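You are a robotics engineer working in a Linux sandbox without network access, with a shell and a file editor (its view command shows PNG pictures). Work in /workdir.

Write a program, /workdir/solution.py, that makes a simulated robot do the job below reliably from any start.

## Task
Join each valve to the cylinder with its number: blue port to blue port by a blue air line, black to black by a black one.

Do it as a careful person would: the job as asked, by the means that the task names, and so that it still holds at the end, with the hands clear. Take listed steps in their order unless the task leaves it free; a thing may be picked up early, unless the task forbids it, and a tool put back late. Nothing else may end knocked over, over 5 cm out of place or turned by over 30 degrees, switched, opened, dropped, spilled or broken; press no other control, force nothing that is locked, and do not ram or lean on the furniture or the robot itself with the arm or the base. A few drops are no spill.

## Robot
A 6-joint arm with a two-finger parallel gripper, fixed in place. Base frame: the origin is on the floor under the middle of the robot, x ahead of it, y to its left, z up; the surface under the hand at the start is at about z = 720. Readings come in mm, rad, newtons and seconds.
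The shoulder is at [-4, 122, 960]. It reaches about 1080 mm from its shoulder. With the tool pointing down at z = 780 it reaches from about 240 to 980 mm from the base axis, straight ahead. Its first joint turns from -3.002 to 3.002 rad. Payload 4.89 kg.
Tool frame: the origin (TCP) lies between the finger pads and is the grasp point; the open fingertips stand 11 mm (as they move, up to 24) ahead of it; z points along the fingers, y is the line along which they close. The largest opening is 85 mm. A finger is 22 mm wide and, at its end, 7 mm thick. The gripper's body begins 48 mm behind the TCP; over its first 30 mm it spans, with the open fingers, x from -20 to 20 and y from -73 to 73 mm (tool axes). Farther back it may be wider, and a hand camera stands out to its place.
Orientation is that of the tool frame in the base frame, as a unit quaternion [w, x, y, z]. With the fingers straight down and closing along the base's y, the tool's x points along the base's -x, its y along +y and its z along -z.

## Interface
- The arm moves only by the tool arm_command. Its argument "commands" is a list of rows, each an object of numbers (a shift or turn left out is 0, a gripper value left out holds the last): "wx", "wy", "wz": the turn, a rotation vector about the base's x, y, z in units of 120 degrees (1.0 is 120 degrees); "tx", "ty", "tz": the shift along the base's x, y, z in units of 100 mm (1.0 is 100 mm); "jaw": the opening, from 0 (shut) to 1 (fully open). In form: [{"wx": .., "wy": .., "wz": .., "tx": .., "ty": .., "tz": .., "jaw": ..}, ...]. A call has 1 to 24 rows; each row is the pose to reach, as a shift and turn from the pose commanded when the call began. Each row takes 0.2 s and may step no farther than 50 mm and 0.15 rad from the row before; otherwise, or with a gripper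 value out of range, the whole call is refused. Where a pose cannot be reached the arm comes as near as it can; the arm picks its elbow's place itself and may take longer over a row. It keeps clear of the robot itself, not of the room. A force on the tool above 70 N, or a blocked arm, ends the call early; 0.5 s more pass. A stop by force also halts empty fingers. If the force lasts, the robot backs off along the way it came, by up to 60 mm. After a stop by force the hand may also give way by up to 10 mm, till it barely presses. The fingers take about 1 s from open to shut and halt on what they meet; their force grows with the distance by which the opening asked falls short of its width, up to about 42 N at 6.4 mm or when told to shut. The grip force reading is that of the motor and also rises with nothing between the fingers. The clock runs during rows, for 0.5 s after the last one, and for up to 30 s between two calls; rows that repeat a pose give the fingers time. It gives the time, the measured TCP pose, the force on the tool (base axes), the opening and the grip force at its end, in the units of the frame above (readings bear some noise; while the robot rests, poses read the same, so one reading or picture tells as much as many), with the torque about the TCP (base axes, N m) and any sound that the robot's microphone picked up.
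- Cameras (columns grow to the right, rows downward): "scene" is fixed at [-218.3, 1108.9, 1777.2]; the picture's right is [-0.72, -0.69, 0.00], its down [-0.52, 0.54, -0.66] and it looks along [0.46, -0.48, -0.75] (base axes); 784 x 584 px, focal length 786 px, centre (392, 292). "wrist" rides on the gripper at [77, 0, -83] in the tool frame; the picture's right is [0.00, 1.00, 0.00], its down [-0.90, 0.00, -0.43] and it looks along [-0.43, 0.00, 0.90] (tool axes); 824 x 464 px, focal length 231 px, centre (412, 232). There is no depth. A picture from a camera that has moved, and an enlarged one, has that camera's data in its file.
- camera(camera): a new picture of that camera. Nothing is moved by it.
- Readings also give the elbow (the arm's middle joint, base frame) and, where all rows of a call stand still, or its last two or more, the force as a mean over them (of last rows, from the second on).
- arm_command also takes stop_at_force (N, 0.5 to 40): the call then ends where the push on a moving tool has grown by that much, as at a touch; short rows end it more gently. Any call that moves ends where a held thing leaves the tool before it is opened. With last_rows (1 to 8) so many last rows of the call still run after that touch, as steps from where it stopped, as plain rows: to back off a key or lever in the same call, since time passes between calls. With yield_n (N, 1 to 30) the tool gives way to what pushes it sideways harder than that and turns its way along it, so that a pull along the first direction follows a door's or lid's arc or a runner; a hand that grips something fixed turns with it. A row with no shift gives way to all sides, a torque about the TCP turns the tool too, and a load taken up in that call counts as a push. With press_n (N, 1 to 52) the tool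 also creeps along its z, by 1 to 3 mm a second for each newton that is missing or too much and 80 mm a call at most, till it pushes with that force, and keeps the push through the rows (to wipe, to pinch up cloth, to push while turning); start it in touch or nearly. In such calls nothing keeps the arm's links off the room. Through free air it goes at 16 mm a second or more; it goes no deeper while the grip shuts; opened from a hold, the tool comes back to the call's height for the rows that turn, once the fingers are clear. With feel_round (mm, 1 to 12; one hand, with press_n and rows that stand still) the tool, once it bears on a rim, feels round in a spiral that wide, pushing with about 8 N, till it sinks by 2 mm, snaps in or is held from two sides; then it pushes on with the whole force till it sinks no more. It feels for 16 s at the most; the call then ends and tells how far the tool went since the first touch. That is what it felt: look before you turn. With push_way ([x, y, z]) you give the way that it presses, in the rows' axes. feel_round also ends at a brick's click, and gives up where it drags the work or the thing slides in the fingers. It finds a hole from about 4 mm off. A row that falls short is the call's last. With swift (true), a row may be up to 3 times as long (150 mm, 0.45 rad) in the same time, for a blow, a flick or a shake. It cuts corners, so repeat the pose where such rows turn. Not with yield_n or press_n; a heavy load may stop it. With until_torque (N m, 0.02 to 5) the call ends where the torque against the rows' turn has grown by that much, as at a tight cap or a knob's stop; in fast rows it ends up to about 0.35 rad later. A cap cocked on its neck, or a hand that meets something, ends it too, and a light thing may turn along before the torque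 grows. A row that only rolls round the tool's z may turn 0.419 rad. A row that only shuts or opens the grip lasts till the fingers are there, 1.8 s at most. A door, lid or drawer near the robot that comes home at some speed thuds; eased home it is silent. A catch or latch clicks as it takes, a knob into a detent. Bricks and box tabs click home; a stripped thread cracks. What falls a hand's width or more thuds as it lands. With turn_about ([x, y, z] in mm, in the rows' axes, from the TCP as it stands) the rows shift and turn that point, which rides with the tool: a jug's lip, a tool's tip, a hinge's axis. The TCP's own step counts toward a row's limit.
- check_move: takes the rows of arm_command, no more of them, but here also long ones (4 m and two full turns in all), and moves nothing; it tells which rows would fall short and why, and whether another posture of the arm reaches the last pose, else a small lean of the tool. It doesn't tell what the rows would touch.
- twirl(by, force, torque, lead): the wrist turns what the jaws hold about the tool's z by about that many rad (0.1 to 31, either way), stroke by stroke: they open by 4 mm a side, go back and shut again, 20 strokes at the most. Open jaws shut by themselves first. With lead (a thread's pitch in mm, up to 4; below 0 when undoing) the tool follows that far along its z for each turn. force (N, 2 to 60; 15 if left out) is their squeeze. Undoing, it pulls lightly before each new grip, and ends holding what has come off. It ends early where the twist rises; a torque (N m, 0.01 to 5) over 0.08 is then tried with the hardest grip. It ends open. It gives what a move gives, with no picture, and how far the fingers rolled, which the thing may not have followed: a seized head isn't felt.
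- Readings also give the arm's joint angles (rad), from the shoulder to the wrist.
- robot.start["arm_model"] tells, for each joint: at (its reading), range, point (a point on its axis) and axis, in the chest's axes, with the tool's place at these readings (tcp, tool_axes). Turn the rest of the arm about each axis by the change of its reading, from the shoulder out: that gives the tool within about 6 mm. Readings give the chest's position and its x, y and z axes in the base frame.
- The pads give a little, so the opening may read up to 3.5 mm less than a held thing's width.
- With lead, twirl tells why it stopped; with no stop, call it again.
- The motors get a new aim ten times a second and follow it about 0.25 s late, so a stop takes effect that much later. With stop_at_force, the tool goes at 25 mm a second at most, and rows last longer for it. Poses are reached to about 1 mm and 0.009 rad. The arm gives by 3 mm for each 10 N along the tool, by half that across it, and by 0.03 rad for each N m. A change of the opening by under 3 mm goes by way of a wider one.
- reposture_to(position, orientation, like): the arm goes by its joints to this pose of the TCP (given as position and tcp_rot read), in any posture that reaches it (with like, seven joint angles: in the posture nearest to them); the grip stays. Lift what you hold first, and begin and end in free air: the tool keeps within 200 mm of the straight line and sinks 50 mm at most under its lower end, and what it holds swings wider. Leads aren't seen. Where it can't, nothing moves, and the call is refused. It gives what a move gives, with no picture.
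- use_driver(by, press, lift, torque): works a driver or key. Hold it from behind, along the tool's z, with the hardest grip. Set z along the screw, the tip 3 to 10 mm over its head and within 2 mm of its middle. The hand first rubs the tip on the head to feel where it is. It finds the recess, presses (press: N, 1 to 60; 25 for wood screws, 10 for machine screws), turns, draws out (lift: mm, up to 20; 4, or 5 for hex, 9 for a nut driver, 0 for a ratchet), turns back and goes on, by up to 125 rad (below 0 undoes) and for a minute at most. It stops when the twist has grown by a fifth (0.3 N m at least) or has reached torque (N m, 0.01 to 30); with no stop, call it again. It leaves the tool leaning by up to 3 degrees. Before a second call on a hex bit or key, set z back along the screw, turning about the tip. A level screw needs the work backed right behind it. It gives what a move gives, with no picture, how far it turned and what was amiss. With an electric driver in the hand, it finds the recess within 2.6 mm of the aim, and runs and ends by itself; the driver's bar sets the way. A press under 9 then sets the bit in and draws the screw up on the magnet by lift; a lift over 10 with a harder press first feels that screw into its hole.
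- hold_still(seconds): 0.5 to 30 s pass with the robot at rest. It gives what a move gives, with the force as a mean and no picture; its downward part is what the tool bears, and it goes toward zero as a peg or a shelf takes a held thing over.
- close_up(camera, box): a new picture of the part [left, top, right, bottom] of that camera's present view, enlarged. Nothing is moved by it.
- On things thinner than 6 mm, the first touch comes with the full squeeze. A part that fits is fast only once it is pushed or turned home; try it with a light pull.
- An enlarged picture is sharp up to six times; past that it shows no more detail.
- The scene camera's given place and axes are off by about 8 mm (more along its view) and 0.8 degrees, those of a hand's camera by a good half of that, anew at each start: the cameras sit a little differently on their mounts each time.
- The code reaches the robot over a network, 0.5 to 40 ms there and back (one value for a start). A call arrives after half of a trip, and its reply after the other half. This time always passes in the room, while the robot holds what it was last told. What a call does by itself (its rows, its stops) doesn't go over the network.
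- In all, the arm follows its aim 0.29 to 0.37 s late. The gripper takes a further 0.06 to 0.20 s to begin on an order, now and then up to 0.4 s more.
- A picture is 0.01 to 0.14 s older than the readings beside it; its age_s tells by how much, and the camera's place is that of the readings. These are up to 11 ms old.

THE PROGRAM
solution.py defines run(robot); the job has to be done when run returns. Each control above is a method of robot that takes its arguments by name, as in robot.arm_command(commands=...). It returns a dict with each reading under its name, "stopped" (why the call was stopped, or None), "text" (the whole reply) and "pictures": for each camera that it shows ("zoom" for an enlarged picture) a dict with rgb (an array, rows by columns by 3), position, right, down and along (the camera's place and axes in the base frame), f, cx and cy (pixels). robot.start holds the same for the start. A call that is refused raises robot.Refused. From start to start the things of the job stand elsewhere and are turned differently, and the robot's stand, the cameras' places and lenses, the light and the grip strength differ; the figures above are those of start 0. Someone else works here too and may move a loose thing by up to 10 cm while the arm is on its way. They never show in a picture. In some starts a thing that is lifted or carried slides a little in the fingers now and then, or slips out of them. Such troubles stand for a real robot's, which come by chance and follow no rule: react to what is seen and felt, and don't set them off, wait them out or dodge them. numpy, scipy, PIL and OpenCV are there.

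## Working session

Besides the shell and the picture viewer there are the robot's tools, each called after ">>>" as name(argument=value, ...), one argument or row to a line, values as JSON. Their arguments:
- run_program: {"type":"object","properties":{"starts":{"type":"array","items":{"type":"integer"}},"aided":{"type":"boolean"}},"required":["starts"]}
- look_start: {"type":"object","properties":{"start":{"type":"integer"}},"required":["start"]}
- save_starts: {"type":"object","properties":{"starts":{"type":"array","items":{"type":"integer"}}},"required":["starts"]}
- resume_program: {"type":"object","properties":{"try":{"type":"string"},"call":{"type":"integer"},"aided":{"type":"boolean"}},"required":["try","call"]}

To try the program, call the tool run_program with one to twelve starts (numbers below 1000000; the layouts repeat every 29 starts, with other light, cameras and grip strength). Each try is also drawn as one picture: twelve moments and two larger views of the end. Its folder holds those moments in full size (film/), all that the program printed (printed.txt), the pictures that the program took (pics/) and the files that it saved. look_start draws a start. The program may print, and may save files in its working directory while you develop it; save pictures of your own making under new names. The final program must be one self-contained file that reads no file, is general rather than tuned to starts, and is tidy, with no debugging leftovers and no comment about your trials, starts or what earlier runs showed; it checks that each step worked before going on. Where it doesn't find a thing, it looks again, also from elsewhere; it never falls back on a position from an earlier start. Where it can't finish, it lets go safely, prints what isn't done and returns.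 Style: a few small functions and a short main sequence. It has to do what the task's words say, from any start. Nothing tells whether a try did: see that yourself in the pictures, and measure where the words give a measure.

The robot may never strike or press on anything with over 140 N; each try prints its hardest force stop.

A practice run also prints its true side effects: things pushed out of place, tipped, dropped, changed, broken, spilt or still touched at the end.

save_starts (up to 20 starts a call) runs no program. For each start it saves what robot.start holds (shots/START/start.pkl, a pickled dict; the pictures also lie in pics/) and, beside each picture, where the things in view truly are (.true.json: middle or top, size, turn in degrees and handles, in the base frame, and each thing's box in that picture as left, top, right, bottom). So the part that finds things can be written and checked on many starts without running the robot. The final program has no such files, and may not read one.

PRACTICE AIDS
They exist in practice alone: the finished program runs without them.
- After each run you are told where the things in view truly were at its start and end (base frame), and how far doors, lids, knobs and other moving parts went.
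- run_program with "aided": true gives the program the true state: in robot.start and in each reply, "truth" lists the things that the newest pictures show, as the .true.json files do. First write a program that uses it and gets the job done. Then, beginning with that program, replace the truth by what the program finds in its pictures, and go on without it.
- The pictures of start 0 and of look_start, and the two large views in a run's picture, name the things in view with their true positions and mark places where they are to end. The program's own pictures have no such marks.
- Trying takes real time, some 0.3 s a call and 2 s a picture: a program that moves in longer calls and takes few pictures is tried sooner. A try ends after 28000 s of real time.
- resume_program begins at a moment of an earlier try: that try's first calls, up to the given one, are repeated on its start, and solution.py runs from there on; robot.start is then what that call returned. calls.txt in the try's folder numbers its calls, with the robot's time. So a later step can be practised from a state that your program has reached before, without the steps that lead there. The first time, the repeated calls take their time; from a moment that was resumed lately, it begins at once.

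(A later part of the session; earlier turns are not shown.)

```bash
cd /workdir; cat src/h_main.py; grep -n "def loose_end" -A60 src/*.py | head -150
```

```text
# ---------------------------------------------------------------- the job

TRIES = 8       # with one line, before the others get their turn


class Job:
    """Plugs the lines in, one end after the other. A line is known by its valve's port."""

    def __init__(self, arm, bench):
        self.arm, self.bench = arm, bench
        self.piles = {}         # by colour, the last survey, for as long as it should hold
        self.load = None        # the held coupling, its colour, the table's map and where the line's other end is
        self.picks = []         # where couplings were reached for
        self.rests = []         # where the present line's loose end was let down
        self.tries = collections.Counter()      # by line, or by port and remedy
        self.setbacks = 0       # how often a step has failed since a line was last finished
        self.outward = pile_sides(Picture.of(arm.robot.start["pictures"]["scene"]), bench)

    def open_ports(self, valve):
        return [key for key in (valve, self.bench.mate(valve)) if key not in self.bench.plugged]

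    def count(self, colour, open_ports):
        """How many lines of this colour have so many ends in no port."""
        return sum(len(self.open_ports((0, colour, place))) == open_ports for place in range(4))

    def unfinished(self):
        """The lines still to be done, the most pressing first."""
        bench = self.bench

        def buried(key):
            return bench.enclosed(key) and len(column(bench.web, bench.ports[key], 10, 0, 24)) > 12

        def rank(valve):
            """A begun line; one whose enclosed port is getting buried; black before blue; those far from their pile."""
            ports, colour = self.open_ports(valve), valve[1]
            return (self.tries[valve] // TRIES, len(ports), not any(map(buried, ports)), -colour,
                    not bench.enclosed(bench.mate(valve)), bench.ports[valve] @ self.outward[colour])

        return sorted(filter(self.open_ports, np.ndindex(1, 2, 4)), key=rank)

    def failures(self, coupling):
        return sum(np.linalg.norm(coupling.centre - place) < 10 for place in self.picks)

    def inspect(self):
        """Map the plugged hoses, and see to every port that doesn't look as it should."""
        arm, bench = self.arm, self.bench
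        pictures = photograph_bench(arm, bench)
        bench.bare = bench.bare or pictures
        bench.web = read_web(pictures, bench)
        views = [prepared(pictures, colour, arm.table) for colour in COLOURS]
        for key in np.ndindex(2, 2, 4):
            height = standing(views[key[1]], bench, key)
            expected = height is not None and height < 3 if key in bench.plugged else height is None
            if not expected and self.tries[key, "reseat"] < 2:
                self.tries[key, "reseat"] += 1
                self.reseat(key, height or 0.0)
                return self.inspect()

    def reseat(self, key, height):
        """Feel whether a coupling stands in this port, and if so, make it fast."""
        arm, bench = self.arm, self.bench
        port, other = bench.ports[key], bench.ports[bench.mate(key)]
        log('reseat', key, height)
        held = grip_plugged(arm, bench, key, height, other)
        bench.plugged.discard(key)
        if held is not None:
            push_home(arm, held, port, 1)
            if carry(arm, arm.pose.shifted(25 * UP), step=3, limit=4.0):
                plug(arm, bench, held, key, other)
            bench.plugged.add(key)
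        withdraw(arm)

    def uncover(self, key):
        """Lift away hoses that lie so low over a port that a coupling would pin them down."""
        for _ in range(3):
            radius, height = (11, 24) if self.tries[key, "plug"] else (8.5, 17)
            cover = column(self.bench.web, self.bench.ports[key], radius, 0, height)
            if len(cover) < 8:
                return
            turn = self.tries[key, "lift"]
            self.tries[key, "lift"] += 1
            log('uncover', key, len(cover), cover.mean(axis=0) - self.bench.ports[key])
            aside = 90 * min(turn, 1) * heading(2.4 * turn)
            pull_hose(self.arm, pinch_pose(self.arm, self.bench, key, cover), 35 * UP, 150 * UP + aside)
            self.inspect()

    def survey(self, colour):
        """The views of a pile and what they show. After a setback, or if they show no line, look from elsewhere."""
        arm, outward, views = self.arm, self.outward[colour], []
        self.piles.pop(colour, None)
        shift = 50 * min(self.setbacks, 1) * heading(2.4 * self.setbacks)
        for farther in (0, 150):
            pictures = photograph_pile(arm, self.bench, outward, shift + farther * outward)
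            views += prepared(pictures, COLOURS[colour], arm.table)
            pile = read_pile(views, self.bench, outward)
            if pile.lines or not self.count(colour, 2):
                break
        return views, pile

    def pick(self, pile, grip, colour, tether=None):
        """Take a coupling so that it can be plugged in."""
        self.picks.append(grip.coupling.centre)
        log('take', round(grip.slant / DEG), round(grip.skew / DEG), grip.gap, grip.direct, grip.cost)
        held = take(self.arm, grip, colour)
        if not (grip.direct and holds_coupling(self.arm)):
            held = take_anew(self.arm, held, staging_grip(self.arm, pile, grip.coupling, held, tether), colour)
        return held

    def let_go(self):
        """Draw a held line out over open table and put it down there; then take the hand up."""
        load, self.load = self.load, None
            if load and self.arm.opening > 9:
                held, colour, pile, other = load
                ahead = Coupling(at_height(other + REACH * self.outward[colour], TABLE), self.outward[colour])
                lay_down(self.arm, held, staging_grip(self.arm, pile, ahead, held, other).coupling, colour)
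            withdraw(self.arm)

    def plug(self, pile, held, key, other):
        """Plug in the held coupling, whose line ends at the point `other`."""
        self.load = held, key[1], pile, other
        self.tries[key, "plug"] += 1
        plug(self.arm, self.bench, held, key, other)
        self.load, self.tries[key, "plug"] = None, 0
        withdraw(self.arm)

    def lay_and_plug(self, pile, line, held, key, start=None):
        """Lift the held line free, let its other end down on open table, and plug it in."""
        port, outward = self.bench.ports[key], self.outward[key[1]]
        taken = [point for other in pile.lines if other is not line for point in other.points]
        rest = resting_place(pile, taken + self.rests, port, outward)
        log('rest', (rest - self.bench.centre) @ np.transpose([self.bench.across, self.bench.along]))
        self.rests.append(rest)
        self.load = held, key[1], pile, rest
        lay_out(self.arm, held, rest + 130 * outward if start is None else start, rest, port)
        self.plug(pile, held, key, rest)

    def first_end(self, key):
        """Plug any line of the port's colour into this port. If none lies well for that, draw one into the open."""
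        arm, bench, colour = self.arm, self.bench, key[1]
        pile = self.piles.pop(colour, None) or self.survey(colour)[1]
        all_whole = sum(line.ends[1] is not None for line in pile.lines) >= self.count(colour, 2)
        lane = bench.ports[key] + REACH * self.outward[colour]
        options = []
        for line in pile.lines:
            cost = 8 * min(pile.burden(line), 2) + np.linalg.norm((line.points - lane)[:, :2], axis=1).min() / 40
            for end in line.ends if line.ends[1] else () if all_whole else line.ends[:1]:
                if grip := best_grip(arm, bench, pile, end, key):
                    trouble = grip.cost + 10 * self.failures(end)
                    if trouble < 11 + 8 * self.tries[key, "draw"]:
                        options.append((cost + trouble - 4 * (line.ends[1] is None), grip, line))
        log('first', [round(float(o[0]), 1) for o in options])
        if options:
            _, grip, line = min(options, key=lambda option: option[0])
            self.lay_and_plug(pile, line, self.pick(pile, grip, colour), key, grip.coupling.centre)
        else:
            self.tries[key, "draw"] += 1
            pose, shift = hose_pull(arm, pile)
            log('draw', (pose.position - bench.centre) @ np.transpose([bench.across, bench.along]), shift @ np.transpose([bench.across, bench.along]))
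            pull_hose(arm, pose, 35 * UP, 35 * UP + shift, 6 * UP + shift)

    def loose_end(self, key):
        """The pile, and in it the line that is plugged into this port, or None."""
        arm, bench, colour = self.arm, self.bench, key[1]
        views, pile = self.survey(colour)
        single = [line for line in pile.lines if line.ends[1] is None]
        clarity = max((line.ends[0].clarity for line in single), default=0.0)
        single = [line for line in single if line.ends[0].clarity > clarity - 0.08]
        sure = [line.lead > 0.06 for line in pile.lines if line.ends[1] is not None]
        if len(single) == self.count(colour, 1) == 1 and len(sure) == self.count(colour, 2) and all(sure):
            return pile, single[0]
        anchor = seated(bench.ports[key])
        target = anchor.centre + 70 * self.outward[colour] + 30 * UP
        pictures = arm.tour([(target, 380, bearing(bench.across) + yaw * DEG, 12 * DEG) for yaw in (-90, -30, 30, 90)])
        pile = read_pile(views + prepared(pictures, COLOURS[colour], arm.table), bench, self.outward[colour], [anchor])
        return pile, next((line for line in pile.lines if line.ends[1] is anchor and line.lead > 0.04), None)

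    def second_end(self, key):
        """Plug in the line that comes from this port's mate. If its end can't be had, lay the line out anew."""
        arm, bench, colour, mate = self.arm, self.bench, key[1], self.bench.mate(key)
        tether = bench.ports[mate]
        pile, line = self.loose_end(mate)
        grip = line and self.failures(line.ends[0]) < 2 and best_grip(arm, bench, pile, line.ends[0], key)
        log('second', line and (line.ends[0].centre - bench.centre) @ np.transpose([bench.across, bench.along]), line and pile.burden(line), grip and grip.cost)
        if grip and grip.cost + 12 * pile.burden(line) < 7 + 6 * len(self.rests):
            held = self.pick(pile, grip, colour, tether)
            self.load = held, colour, pile, tether
            lead_over(arm, held, tether, bench.ports[key])
            self.plug(pile, held, key, tether)
            others = [other for other in pile.lines if other is not line]
            self.piles[colour] = replace(pile, lines=others) if others else None
        else:
            self.lay_and_plug(pile, line, unplug(arm, bench, mate, tether + self.outward[colour]), mate)

    def join(self, valve):
        """Join a valve's port to its cylinder's, or at least get on with it."""
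        self.tries[valve] += 1
        for key in self.open_ports(valve):
            self.uncover(key)
        if len(self.open_ports(valve)) == 2:
            self.first_end(valve)
        for key in self.open_ports(valve) * 2:
            if len(self.open_ports(valve)) == 1:
                self.second_end(key)
        if not self.open_ports(valve):
            self.rests, self.setbacks = [], 0

    def work(self):
        """Go on until an inspection finds all lines in place, or every try is used up."""
        for _ in range(60):
            try:
                self.inspect()
                valves = self.unfinished()
                if not valves or self.tries[valves[0]] >= 2 * TRIES:
                    return
                self.join(valves[0])
            except Exception as trouble:
                log('TROUBLE', trouble if isinstance(trouble, Trouble) else __import__('traceback').format_exc())
                print(f"Trying again: {trouble}.")
                self.setbacks += 1
                self.let_go()


def run(robot):
    arm = Arm(robot)
    try:
        job = Job(arm, measure_bench(arm))
    except Exception as trouble:
        print(f"No line is joined: {trouble}.")
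        return
    job.work()
    for _, colour, place in job.unfinished():
        print(f"Not done: the {COLOURS[colour]} line of the valve at place {place + 1} in its row.")
    if not job.unfinished():
        print("All eight lines are joined.")
src/h_main.py:163:    def loose_end(self, key):
src/h_main.py-164-        """The pile, and in it the line that is plugged into this port, or None."""
src/h_main.py-165-        arm, bench, colour = self.arm, self.bench, key[1]
src/h_main.py-166-        views, pile = self.survey(colour)
src/h_main.py-167-        single = [line for line in pile.lines if line.ends[1] is None]
src/h_main.py-168-        clarity = max((line.ends[0].clarity for line in single), default=0.0)
src/h_main.py-169-        single = [line for line in single if line.ends[0].clarity > clarity - 0.08]
src/h_main.py-170-        sure = [line.lead > 0.06 for line in pile.lines if line.ends[1] is not None]
src/h_main.py-171-        if len(single) == self.count(colour, 1) == 1 and len(sure) == self.count(colour, 2) and all(sure):
src/h_main.py-172-            return pile, single[0]
src/h_main.py-173-        anchor = seated(bench.ports[key])
src/h_main.py-174-        target = anchor.centre + 70 * self.outward[colour] + 30 * UP
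src/h_main.py-175-        pictures = arm.tour([(target, 380, bearing(bench.across) + yaw * DEG, 12 * DEG) for yaw in (-90, -30, 30, 90)])
src/h_main.py-176-        pile = read_pile(views + prepared(pictures, COLOURS[colour], arm.table), bench, self.outward[colour], [anchor])
src/h_main.py-177-        return pile, next((line for line in pile.lines if line.ends[1] is anchor and line.lead > 0.04), None)
src/h_main.py-178-
src/h_main.py-179-    def second_end(self, key):
src/h_main.py-180-        """Plug in the line that comes from this port's mate. If its end can't be had, lay the line out anew."""
src/h_main.py-181-        arm, bench, colour, mate = self.arm, self.bench, key[1], self.bench.mate(key)
src/h_main.py-182-        tether = bench.ports[mate]
src/h_main.py-183-        pile, line = self.loose_end(mate)
src/h_main.py-184-        grip = line and self.failures(line.ends[0]) < 2 and best_grip(arm, bench, pile, line.ends[0], key)
src/h_main.py-185-        log('second', line and (line.ends[0].centre - bench.centre) @ np.transpose([bench.across, bench.along]), line and pile.burden(line), grip and grip.cost)
src/h_main.py-186-        if grip and grip.cost + 12 * pile.burden(line) < 7 + 6 * len(self.rests):
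src/h_main.py-187-            held = self.pick(pile, grip, colour, tether)
src/h_main.py-188-            self.load = held, colour, pile, tether
src/h_main.py-189-            lead_over(arm, held, tether, bench.ports[key])
src/h_main.py-190-            self.plug(pile, held, key, tether)
src/h_main.py-191-            others = [other for other in pile.lines if other is not line]
src/h_main.py-192-            self.piles[colour] = replace(pile, lines=others) if others else None
src/h_main.py-193-        else:
src/h_main.py-194-            self.lay_and_plug(pile, line, unplug(arm, bench, mate, tether + self.outward[colour]), mate)
src/h_main.py-195-
src/h_main.py-196-    def join(self, valve):
src/h_main.py-197-        """Join a valve's port to its cylinder's, or at least get on with it."""
src/h_main.py-198-        self.tries[valve] += 1
src/h_main.py-199-        for key in self.open_ports(valve):
src/h_main.py-200-            self.uncover(key)
src/h_main.py-201-        if len(self.open_ports(valve)) == 2:
src/h_main.py-202-            self.first_end(valve)
src/h_main.py-203-        for key in self.open_ports(valve) * 2:
src/h_main.py-204-            if len(self.open_ports(valve)) == 1:
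src/h_main.py-205-                self.second_end(key)
src/h_main.py-206-        if not self.open_ports(valve):
src/h_main.py-207-            self.rests, self.setbacks = [], 0
src/h_main.py-208-
src/h_main.py-209-    def work(self):
src/h_main.py-210-        """Go on until an inspection finds all lines in place, or every try is used up."""
src/h_main.py-211-        for _ in range(60):
src/h_main.py-212-            try:
src/h_main.py-213-                self.inspect()
src/h_main.py-214-                valves = self.unfinished()
src/h_main.py-215-                if not valves or self.tries[valves[0]] >= 2 * TRIES:
src/h_main.py-216-                    return
src/h_main.py-217-                self.join(valves[0])
src/h_main.py-218-            except Exception as trouble:
src/h_main.py-219-                log('TROUBLE', trouble if isinstance(trouble, Trouble) else __import__('traceback').format_exc())
src/h_main.py-220-                print(f"Trying again: {trouble}.")
src/h_main.py-221-                self.setbacks += 1
src/h_main.py-222-                self.let_go()
src/h_main.py-223-
```

```bash
cd /workdir; cat src/a_base.py src/b_ports.py
```

```text
"""Join each valve to the cylinder with its number, with one blue and one black air line.

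The couplings lie flat and the ports face up. So a coupling is taken with the hand leaning over
its hose, swung upright and felt into its port. Lengths are in mm, angles in rad, forces in N.
"""
import collections
import contextlib
import functools
import itertools
from dataclasses import dataclass, field, replace

import cv2
import numpy as np
from scipy import ndimage, optimize
from scipy.spatial import cKDTree
from scipy.spatial.transform import Rotation

X, Y, UP = np.eye(3)
DEG = np.pi / 180
COLOURS = ("blue", "black")

TABLE = 720.0
PORT_HEIGHT = 46.0              # over the table, roughly; each port is measured
PORT_GAP = 40.0                 # from a blue port to the black one beside it
LABEL_GAP, LABEL_DROP = 29.0, 9.0   # from a blue port to its number, sideways and down

# A coupling along its axis, from the middle of its body towards the stem.
CONE_END, BODY_REAR, BAND_REAR, BAND_FRONT, BODY_FRONT, STEM_END = -22.0, -12.0, 7.0, 10.0, 12.0, 24.0
BODY_RADIUS, STEM_RADIUS, HOSE_RADIUS = 7.0, 3.0, 2.0
SEAT = 12.0                     # a seated coupling's middle over its port

CAMERA_IN_TOOL = np.array([77.0, 0.0, -83.0])
CLEAR_VIEW = [206, 24, 618, 256]    # the part of the hand camera's picture above the fingers
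JAW_SPAN = 85.0


class Trouble(Exception):
    """A step did not work out."""


# ---------------------------------------------------------------- geometry

def unit(v):
    return v / np.linalg.norm(v, axis=-1, keepdims=True)


def heading(angle):
    """The level unit vector at this angle from the base's x."""
    return np.stack([np.cos(angle), np.sin(angle), np.zeros_like(angle)], axis=-1)


def bearing(v):
    return np.arctan2(v[..., 1], v[..., 0])


def wrap(angle):
    return (angle + np.pi) % (2 * np.pi) - np.pi


def at_height(point, z):
    return np.array([point[0], point[1], z])


def attitude(yaw, tilt, roll=0.0):
    """Tool axes with the camera on the side `yaw` and the fingers swung to that side by `tilt`."""
    return Rotation.from_euler("ZXY", [yaw, roll, -tilt]).as_matrix() * [1, -1, -1]


@dataclass
class Pose:
    position: np.ndarray
    axes: np.ndarray

    @classmethod
    def placing(cls, local, point, axes):
        """The pose with these axes that has the tool's point `local` at `point`."""
        return cls(point - axes @ local, axes)

    def world(self, local):
        return self.position + local @ self.axes.T

    def local(self, point):
        return (point - self.position) @ self.axes

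    def shifted(self, by):
        return Pose(self.position + by, self.axes)

    def raised(self, z):
        """This pose, at that height or higher."""
        return self.shifted(UP * max(0.0, z - self.position[2]))

    def angles(self):
        """Yaw, tilt and roll, as `attitude` takes them."""
        yaw, roll, tilt = Rotation.from_matrix(self.axes * [1, -1, -1]).as_euler("ZXY")
        return np.array([yaw, -tilt, roll])


@dataclass
class Grid:
    """A rectangle of points in space, used to redraw pictures at true scale."""
    origin: np.ndarray
    across: np.ndarray
    down: np.ndarray
    size: tuple
    scale: float

    @classmethod
    def around(cls, centre, across, down, size, scale):
        return cls(centre - (across * size[0] + down * size[1]) / 2, across, down, size, scale)

    @property
    def shape(self):
        return int(self.size[1] * self.scale) + 1, int(self.size[0] * self.scale) + 1

    def point(self, row, column):
        return self.origin + (np.multiply.outer(column, self.across) + np.multiply.outer(row, self.down)) / self.scale

    def points(self):
        return self.point(*np.indices(self.shape))

    def cell(self, points):
        """Rows and columns of these points."""
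        offset = (points - self.origin) * self.scale
        return np.array([offset @ self.down, offset @ self.across])

    def read(self, image, points, order=1):
        return ndimage.map_coordinates(image, self.cell(points), order=order, mode="nearest")


# ---------------------------------------------------------------- pictures

@dataclass
class Picture:
    rgb: np.ndarray
    camera: Pose
    focal: float
    centre: np.ndarray

    @classmethod
    def of(cls, data):
        axes = np.column_stack([data["right"], data["down"], data["along"]])
        camera = Pose(np.array(data["position"], float), Rotation.from_matrix(axes).as_matrix())
        return cls(np.asarray(data["rgb"], np.float32), camera, data["f"], np.array([data["cx"], data["cy"]]))

    def corrected(self, error):
        """This picture with its camera shifted and turned by `error`, in the camera's axes."""
        turn = Rotation.from_rotvec(error[3:]).as_matrix()
        return replace(self, camera=Pose(self.camera.world(error[:3]), self.camera.axes @ turn))

    def sharpened(self, amount):
        return replace(self, rgb=np.clip(self.rgb + amount * (self.rgb - blurred(self.rgb, 1.5)), 0, 255))

    def crispness(self):
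        """How much stronger its edges are at a fine scale than at a coarse one."""
        grey = self.rgb.mean(axis=2)
        fine, coarse = (np.percentile(np.abs(cv2.Laplacian(blurred(grey, scale), -1)), 99) for scale in (0.7, 2.5))
        return fine / coarse

    def project(self, points):
        local = self.camera.local(points)
        return self.centre + self.focal * local[..., :2] / np.maximum(local[..., 2:], 1e-3)

    def points_at(self, height):
        """For each pixel, the point that it would show on a level plane below the camera."""
        rows, columns = np.indices(self.rgb.shape[:2]) + 0.5
        rays = np.dstack([(np.dstack([columns, rows]) - self.centre) / self.focal, np.ones_like(rows)])
        rays = rays @ self.camera.axes.T
        return self.camera.position + rays * (height - self.camera.position[2]) / np.minimum(rays[..., 2:], -0.1)

    def sees(self, points):
        pixels = self.project(points)
        return ((pixels > 1) & (pixels < np.array(self.rgb.shape[1::-1]) - 1)).all(axis=-1)

    def sample(self, points, image=None):
        """The picture, or an image derived from it, where it shows these points."""
        image = self.rgb if image is None else image
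        pixels = np.clip(self.project(points) - 0.5, -1e4, 1e4).astype(np.float32)
        sheet = pixels.reshape(-1, pixels.shape[-2], 2)
        values = cv2.remap(image, sheet, None, cv2.INTER_LINEAR, borderMode=cv2.BORDER_REPLICATE)
        return values.reshape(pixels.shape[:-1] + image.shape[2:])


def blurred(image, scale):
    return cv2.GaussianBlur(image, (0, 0), scale)


def blueness(rgb):
    return np.clip((rgb[..., 2] - rgb[..., 0]) / (rgb[..., 2] + 30), 0, 0.5) * 2


def annulus(inner, outer, reach, scale):
    """A filter that averages over a ring."""
    steps = int(reach * scale)
    radius = np.hypot(*np.mgrid[-steps:steps + 1, -steps:steps + 1]) / scale
    ring = ((radius >= inner) & (radius <= outer)).astype(np.float32)
    return ring / ring.sum()


def peaks(score, spacing, least, most):
    """Rows and columns of the highest local maxima, best first."""
    found = np.argwhere((score == ndimage.maximum_filter(score, spacing)) & (score > least))
    return found[np.argsort(-score[tuple(found.T)])[:most]]


# ---------------------------------------------------------------- the arm

class Kinematics:
    """Which poses the arm reaches in its present posture."""

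    def __init__(self, start):
        model = start["arm_model"]
        points, axes = np.array(model["point"]), np.array(model["axis"])
        span = lambda a, b, axis: np.linalg.norm(np.cross(b - a, axis))
        self.foot = points[0] + start["chest position"]
        self.stretch = span(points[1], points[3], axes[1]) + span(points[3], points[4], axes[1])
        self.offset = (points[5] - points[0]) @ axes[1]
        self.wrist_link = (points[6] - points[5]) @ -axes[5]
        self.hand_length = (np.array(model["tcp"]) - points[5]) @ axes[6]

    def solve(self, pose):
        """The first joint's angle, the last one's, and the two ends of the link between the wrist's bends."""
        wrist = pose.position - self.hand_length * pose.axes[:, 2]
        out = wrist - self.foot
        swing = bearing(out) - np.arcsin(min(1.0, self.offset / np.hypot(out[0], out[1])))
        link = unit(np.cross(pose.axes[:, 2], heading(swing + np.pi / 2)))
        spin = np.arctan2(-link @ pose.axes[:, 1], -link @ pose.axes[:, 0])
        return swing, spin, wrist, wrist - self.wrist_link * link

    def overreach(self, pose):
        swing, _, _, bend = self.solve(pose)
        return np.hypot((bend - self.foot) @ heading(swing), bend[2] - self.foot[2]) - (self.stretch - 14)

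    def reaches(self, pose):
        swing, spin, _, bend = self.solve(pose)
        sideways = abs(pose.axes[:, 2] @ heading(swing + np.pi / 2))
        return -560 < self.overreach(pose) < 0 and abs(spin) < 2.93 and sideways < 0.92 and bend[2] > TABLE + 130

    def drawn_in(self, pose):
        """The pose, brought towards the robot if it is too far out."""
        for _ in range(3):
            pose = pose.shifted(-max(0.0, self.overreach(pose) - 6) * heading(bearing(pose.position)))
        return pose

    def angles(self, pose):
        """The pose's angles, with the yaw counted so that no turn passes the last joint's stop."""
        swing = self.solve(pose)[0]
        yaw, tilt, roll = pose.angles()
        return np.array([swing + (yaw - swing) % (2 * np.pi), tilt, roll])

    def path(self, start, goal, step):
        """Poses from start to goal, `step` apart at most."""
        first, last = self.angles(start), self.angles(goal)
        turn = np.abs(last - first).sum()
        count = int(max(np.linalg.norm(goal.position - start.position) / step, turn / min(0.14, step / 60))) + 1
        while True:
            shares = np.arange(1, count + 1)[:, None] / count
            places = zip(start.position + shares * (goal.position - start.position), first + shares * (last - first))
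            poses = [self.drawn_in(Pose(position, attitude(*angles))) for position, angles in places]
            strides = np.diff([pose.position for pose in [self.drawn_in(start), *poses]], axis=0)
            if np.linalg.norm(strides, axis=1).max() < 47:
                return poses
            count += 2


class Arm:
    """Moves the hand and takes the hand camera's pictures."""

    def __init__(self, robot):
        self.robot = robot
        self.reading = robot.start
        self.kinematics = Kinematics(robot.start)
        self.camera_error = np.zeros(6)
        self.sharpening = 0.0       # makes up for a soft lens
        self.table = None           # the table's colour, as the hand camera shows it
        self.full_view = Picture.of(robot.start["pictures"]["wrist"])
        camera = self.full_view.camera
        self.mount = Pose(self.pose.local(camera.position), self.pose.axes.T @ camera.axes)

    @property
    def pose(self):
        w, x, y, z = self.reading["tcp_rot"]
        return Pose(np.array(self.reading["position"], float), Rotation.from_quat([x, y, z, w]).as_matrix())

    @property
    def force(self):
        return np.array(self.reading.get("mean force", self.reading["contact_force"]))

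    @property
    def opening(self):
        return self.reading["gripper_width"]

    def command(self, rows, **options):
        self.reading = self.robot.arm_command(commands=rows, **options)
        return not self.reading["stopped"]

    def move(self, *goals, step=45.0, jaw=None, settle=1, **options):
        """Go through these poses; False if the move was stopped on its way."""
        poses = []
        for goal in goals:
            poses += self.kinematics.path(poses[-1] if poses else self.pose, goal, step)
        poses += poses[-1:] * settle
        base = self.pose
        for first in range(0, len(poses), 24):
            part = poses[first:first + 24]
            if not self.command([self.row(base, pose, jaw) for pose in part], **options):
                return False
            base = part[-1]
        return True

    @staticmethod
    def row(base, pose, jaw):
        shift = (pose.position - base.position) / 100
        turn = Rotation.from_matrix(pose.axes @ base.axes.T).as_rotvec() / (120 * DEG)
        row = dict(zip(("tx", "ty", "tz", "wx", "wy", "wz"), map(float, [*shift, *turn])))
        return row if jaw is None else dict(row, jaw=jaw / JAW_SPAN)

    def set_jaw(self, opening):
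        self.command([{"jaw": opening / JAW_SPAN}] * 2)

    def zoom(self, box):
        self.reading = dict(self.reading, **self.robot.close_up(camera="wrist", box=[int(edge) for edge in box]))
        return Picture.of(self.reading["pictures"]["zoom"]).corrected(self.camera_error).sharpened(self.sharpening)

    def look_at(self, points, margin):
        """An enlarged picture of these points and `margin` mm around them."""
        pose = self.pose
        view = replace(self.full_view, camera=Pose(pose.world(self.mount.position), pose.axes @ self.mount.axes))
        view = view.corrected(self.camera_error)
        points = np.reshape(points, (-1, 3))
        pixels = view.project(points)
        border = margin * view.focal / view.camera.local(points)[:, 2:]
        low, high = (pixels - border).min(axis=0), (pixels + border).max(axis=0)
        frame = np.array(view.rgb.shape[1::-1])
        size = frame * np.clip(((high - low) / frame).max(), 1 / 6, 1)
        corner = np.clip((low + high - size) / 2, 0, frame - size)
        return self.zoom([*corner, *corner + size])

    def viewpoint(self, target, distance, yaw, tilt):
        """A pose in reach from which the camera sees the target, above the fingers, or None."""
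        sight = unit(np.array([-0.13, 0.0, 1.0]))
        for lean in np.arange(0, 50, 5) * DEG:
            inward = Rotation.from_rotvec(lean * heading(bearing(target) - np.pi / 2)).as_matrix()
            pose = Pose.placing(CAMERA_IN_TOOL + sight * distance, target, inward @ attitude(yaw, tilt))
            if self.kinematics.reaches(pose):
                return pose
        return None

    def tour(self, stations, subject=None, margin=0.0):
        """Pictures of the subject's points, or of all that is in clear view, from each viewpoint in reach."""
        pictures = []
        for pose in filter(None, itertools.starmap(self.viewpoint, stations)):
            if self.move(pose, jaw=JAW_SPAN, settle=0 if subject is None else 1):
                pictures.append(self.zoom(CLEAR_VIEW) if subject is None else self.look_at(subject, margin))
        return pictures


# ---------------------------------------------------------------- ports and their numbers

# Yaw and tilt in degrees, distance, and how far to the side of the ports the camera aims.
CALIBRATION_VIEWS = [(0, -15, 400, 0), (0, 0, 300, 220), (90, 0, 300, 200), (90, 25, 260, -100),
                     (0, 18, 240, 0), (-90, 25, 260, 100), (-90, 0, 300, -200), (0, 0, 300, -220)]


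@dataclass
class Bench:
    """The ports, by block (0 valves, 1 cylinders), colour and place in the row."""
    ports: np.ndarray
    partner: np.ndarray = None      # for each valve, the cylinder with its number
    plugged: set = field(default_factory=set)   # (block, colour, place) of the ports that have a coupling
    bare: list = None               # pictures from before any line was plugged in
    web: np.ndarray = field(default_factory=lambda: np.zeros((0, 3)))   # points in the plugged hoses

    def mate(self, key):
        """The port that is to be joined to this one."""
        block, colour, place = key
        return 1 - block, colour, int(np.argsort(self.partner)[place] if block else self.partner[place])

    def enclosed(self, key):
        """Whether other ports stand on all sides of this one."""
        block, colour, place = key
        return 0 < place < 3 and np.linalg.norm(self.ports[block, :, place] - self.centre, axis=1).argmin() == colour

    def roof(self, points):
        """The height up to which things may stand under these points."""
        beyond = (self.ports[0, 0].mean(axis=0) - points) @ self.across
        heights = self.ports[..., 2]
        return np.select([beyond < -55, beyond < 90], [TABLE + 15, heights[0].max()], heights.max())

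    def relief(self, points):
        """The height of the blocks over the table if they reach to these points, or else inf."""
        ports = self.ports.reshape(-1, 3)
        distance, nearest = cKDTree(ports[:, :2]).query(points[..., :2])
        in_line = np.abs((points - ports[nearest]) @ self.along) < 22
        return np.where(distance > 85, np.inf, np.where(in_line, ports[nearest, 2] - TABLE, 24.0))

    def area(self, offset, size, scale=1.0):
        """A part of the table at this offset from the blocks' middle. Its rows run towards the robot."""
        return Grid.around(at_height(self.centre + offset, TABLE), self.along, self.across, size, scale)

    @property
    def centre(self):
        return self.ports.mean(axis=(0, 1, 2))

    @property
    def along(self):
        return unit((self.ports[:, :, -1] - self.ports[:, :, 0]).mean(axis=(0, 1)) * [1, 1, 0])

    @property
    def across(self):
        return np.cross(UP, self.along)


def find_rows(picture):
    """Two parallel rows of four blue rings, the closer-set one first, or None."""
    grid = Grid.around(UP * (TABLE + PORT_HEIGHT), X, Y, (2200, 2200), 1.0)
    points = grid.points()
    blue = picture.sample(points, blueness(picture.rgb)) * picture.sees(points)
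    score = cv2.filter2D(blue, -1, annulus(4.5, 8, 20, 1) - annulus(0, 3, 20, 1) / 2 - annulus(13, 19, 20, 1))
    cells = peaks(score, 15, 0.12, 60)
    rings, strength = grid.point(*cells.T), score[tuple(cells.T)]
    rows = []
    for first, last in itertools.combinations(rings, 2):
        misses = np.linalg.norm(np.linspace(first, last, 4)[:, None] - rings, axis=2)
        if 35 < np.linalg.norm(last - first) / 3 < 90 and misses.min(axis=1).max() < 4:
            members = misses.argmin(axis=1)
            rows.append((strength[members].sum(), rings[members]))
    rows.sort(key=lambda row: -row[0])
    for (_, one), (_, other) in itertools.combinations(rows, 2):
        way, gap = unit(one[3] - one[0]), other.mean(axis=0) - one.mean(axis=0)
        if abs(unit(other[3] - other[0]) @ way) > 0.97 and abs(gap @ way) < 80 and 100 < np.linalg.norm(gap) < 260:
            way = way * np.sign(np.cross(one.mean(axis=0), way)[2])
            pair = [row[np.argsort(row @ way)] for row in (one, other)]
            return np.array(sorted(pair, key=lambda row: np.linalg.norm(row[3] - row[0])))
    return None


def search_rows(arm):
    """The blue ports, roughly: from the first pictures, or else by looking around."""
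    for data in arm.robot.start["pictures"].values():
        rows = find_rows(Picture.of(data))
        if rows is not None:
            return rows
    ahead = bearing(arm.pose.position)
    for way in ahead + np.array([0, 20, -20, 40, -40, 60, -60]) * DEG:
        for rows in map(find_rows, arm.tour([(680 * heading(way) + UP * TABLE, 450, way + np.pi, 0.0)])):
            if rows is not None:
                return rows
    raise Trouble("the valves and cylinders were not found")


def find_ring(picture, guess, colour, reach):
    """The middle of a port near the guess and level with it, or None."""
    grid = Grid.around(guess, X, Y, (2 * reach + 24, 2 * reach + 24), 3.0)
    rgb = picture.sample(grid.points())
    collar = blueness(rgb) if colour == "blue" else -np.log(rgb.mean(axis=2) + 20)
    pattern = annulus(4.6, 8.2, 12, 3) - (annulus(3.2, 4.2, 12, 3) + annulus(9.5, 12, 12, 3)) / 2
    match = cv2.matchTemplate(collar, pattern, cv2.TM_CCOEFF_NORMED)
    centre = grid.point(*np.array(np.unravel_index(match.argmax(), match.shape)) + pattern.shape[0] // 2)
    ways, radii = heading(np.arange(48) * np.pi / 24), np.arange(3.0, 6.0, 0.05)
    terms = np.column_stack([ways[:, :2], np.ones(len(ways))])
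    red = np.ascontiguousarray(picture.rgb[..., 0])
    for _ in range(4):
        profile = picture.sample(centre + ways[:, None] * radii[:, None], red)
        fall = np.clip(-ndimage.gaussian_filter1d(profile, 3, order=1), 1e-3, None) ** 3
        edge = fall @ radii / fall.sum(axis=1)
        fit = np.linalg.lstsq(terms, edge, rcond=None)[0]
        centre = centre + [fit[0], fit[1], 0]
    is_round = np.std(edge - terms @ fit) < 0.2 and 3.8 < fit[2] < 4.9
    return centre if is_round and picture.sees(centre + ways * 6).all() else None


def sightings(pictures, guesses, colour, reach):
    """(picture, port, pixel) for every port that a picture shows clearly."""
    found = []
    for (i, picture), (k, guess) in itertools.product(enumerate(pictures), enumerate(guesses)):
        centre = find_ring(picture, guess, colour, reach)
        if centre is not None:
            found.append((i, k, picture.project(centre)))
    return found


def adjust(pictures, seen, guesses):
    """The camera's mounting error and the ports' places that best explain the sightings."""
    def misses(unknown):
        ports = unknown[6:].reshape(-1, 3)
        pixels = [picture.corrected(unknown[:6]).project(ports) for picture in pictures]
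        return np.concatenate([unknown[:3] / 40, unknown[3:6] * 15, (ports - guesses).ravel() / 200,
                               *[pixels[i][k] - pixel for i, k, pixel in seen]])

    start = np.concatenate([np.zeros(6), guesses.ravel()])
    best = optimize.least_squares(misses, start, loss="soft_l1", f_scale=0.4, x_scale="jac").x
    return best[:6], best[6:].reshape(-1, 3)


def black_beside(pictures, row):
    """Where the black ports of a row of blue ones should be: on its darker side."""
    side = np.cross(UP, unit(row[3] - row[0])) * PORT_GAP
    collar = 6.3 * heading(np.arange(12) * np.pi / 6)
    shade = lambda ports: np.median([picture.sample(ports[:, None] + collar) for picture in pictures])
    return min(row + side, row - side, key=shade)


def digit(picture, blue, black):
    """The number beside a pair of ports, cut out and brought to a standard size, or None."""
    down = unit((blue - black) * [1, 1, 0])
    grid = Grid.around(blue + down * LABEL_GAP - UP * LABEL_DROP, np.cross(UP, down), down, (30, 30), 4.0)
    if not picture.sees(grid.points()).all():
        return None
    grey = picture.sample(grid.points()).mean(axis=2)
    middle = grey[24:-24, 24:-24]
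    marks, count = ndimage.label(grey < (np.percentile(middle, 3) + np.percentile(middle, 85)) / 2)
    sizes = np.bincount(marks.ravel(), minlength=count + 1)
    sizes[np.unique([0, *marks[[0, -1]].ravel(), *marks[:, [0, -1]].ravel()])] = 0
    rows, columns = np.nonzero(marks == sizes.argmax())
    if not sizes.any() or not 11 < np.ptp(rows) / grid.scale < 19:
        return None
    mark = (marks == sizes.argmax()).astype(np.float32)
    height = int(np.ptp(rows)) + 1
    centre = (columns.min() + columns.max()) / 2, (rows.min() + rows.max()) / 2
    mark = cv2.getRectSubPix(mark, (height, height), centre)
    mark = blurred(cv2.resize(mark, (24, 24), interpolation=cv2.INTER_AREA), 0.8)
    return unit((mark - mark.mean()).ravel())


def match_numbers(pictures, ports):
    """For each valve the cylinder whose number looks the same, or None if that isn't plain."""
    digits = np.zeros((2, 4, 24 * 24))
    for block, place in np.ndindex(2, 4):
        views = [digit(picture, *ports[block, :, place]) for picture in pictures]
        views = [view for view in views if view is not None]
        if not views:
            return None
        digits[block, place] = unit(np.median(views, axis=0))
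    likeness = digits[0] @ digits[1].T
    partner = likeness.argmax(axis=1)
    return partner if len(set(partner)) == 4 and likeness.max(axis=1).min() > 0.8 else None


def calibration_stations(target, facing):
    return [(target + aside * heading(facing + (yaw + 90) * DEG), distance, facing + yaw * DEG, tilt * DEG)
            for yaw, tilt, distance, aside in CALIBRATION_VIEWS]


def locate_ports(pictures, blue):
    """From the blue ports' rough places: the camera's error, all ports, and whether each was seen twice."""
    error, blue = adjust(pictures, sightings(pictures, blue, "blue", 16), blue)
    true = [picture.corrected(error) for picture in pictures]
    black = np.concatenate([black_beside(true, row) for row in blue.reshape(2, 4, 3)])
    seen = sightings(true, blue, "blue", 3) + [(i, k + 8, at) for i, k, at in sightings(true, black, "black", 3)]
    error, ports = adjust(pictures, seen, np.concatenate([blue, black]))
    return error, ports.reshape(2, 2, 4, 3).swapaxes(0, 1), np.bincount([k for _, k, _ in seen], minlength=16).min() > 1


def measure_bench(arm):
    """Look at the blocks from several sides; this also calibrates the hand camera."""
    rows = search_rows(arm)
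    facing = bearing(rows[0, 3] - rows[0, 0]) + np.pi / 2
    closer = map(find_rows, arm.tour([(rows.mean(axis=(0, 1)), 330, facing, 10 * DEG)], rows, 60))
    blue = next((found for found in closer if found is not None), rows).reshape(-1, 3)
    pictures = []
    for turn in (0, 20, -20):
        pictures += arm.tour(calibration_stations(blue.mean(axis=0), facing + turn * DEG), blue, 40)
        error, ports, all_seen = locate_ports(pictures, blue)
        true, blue = [picture.corrected(error) for picture in pictures], ports[:, 0].reshape(-1, 3)
        bench = Bench(ports, match_numbers(true, ports))
        if all_seen and bench.partner is not None:
            arm.camera_error, arm.table = error, table_colour(true, bench)
            softness = 6.1 - np.median([picture.crispness() for picture in pictures])
            arm.sharpening = float(np.clip(softness / 1.5, 0, 1.2))
            return bench
    raise Trouble("the ports or their numbers could not be made out")
```

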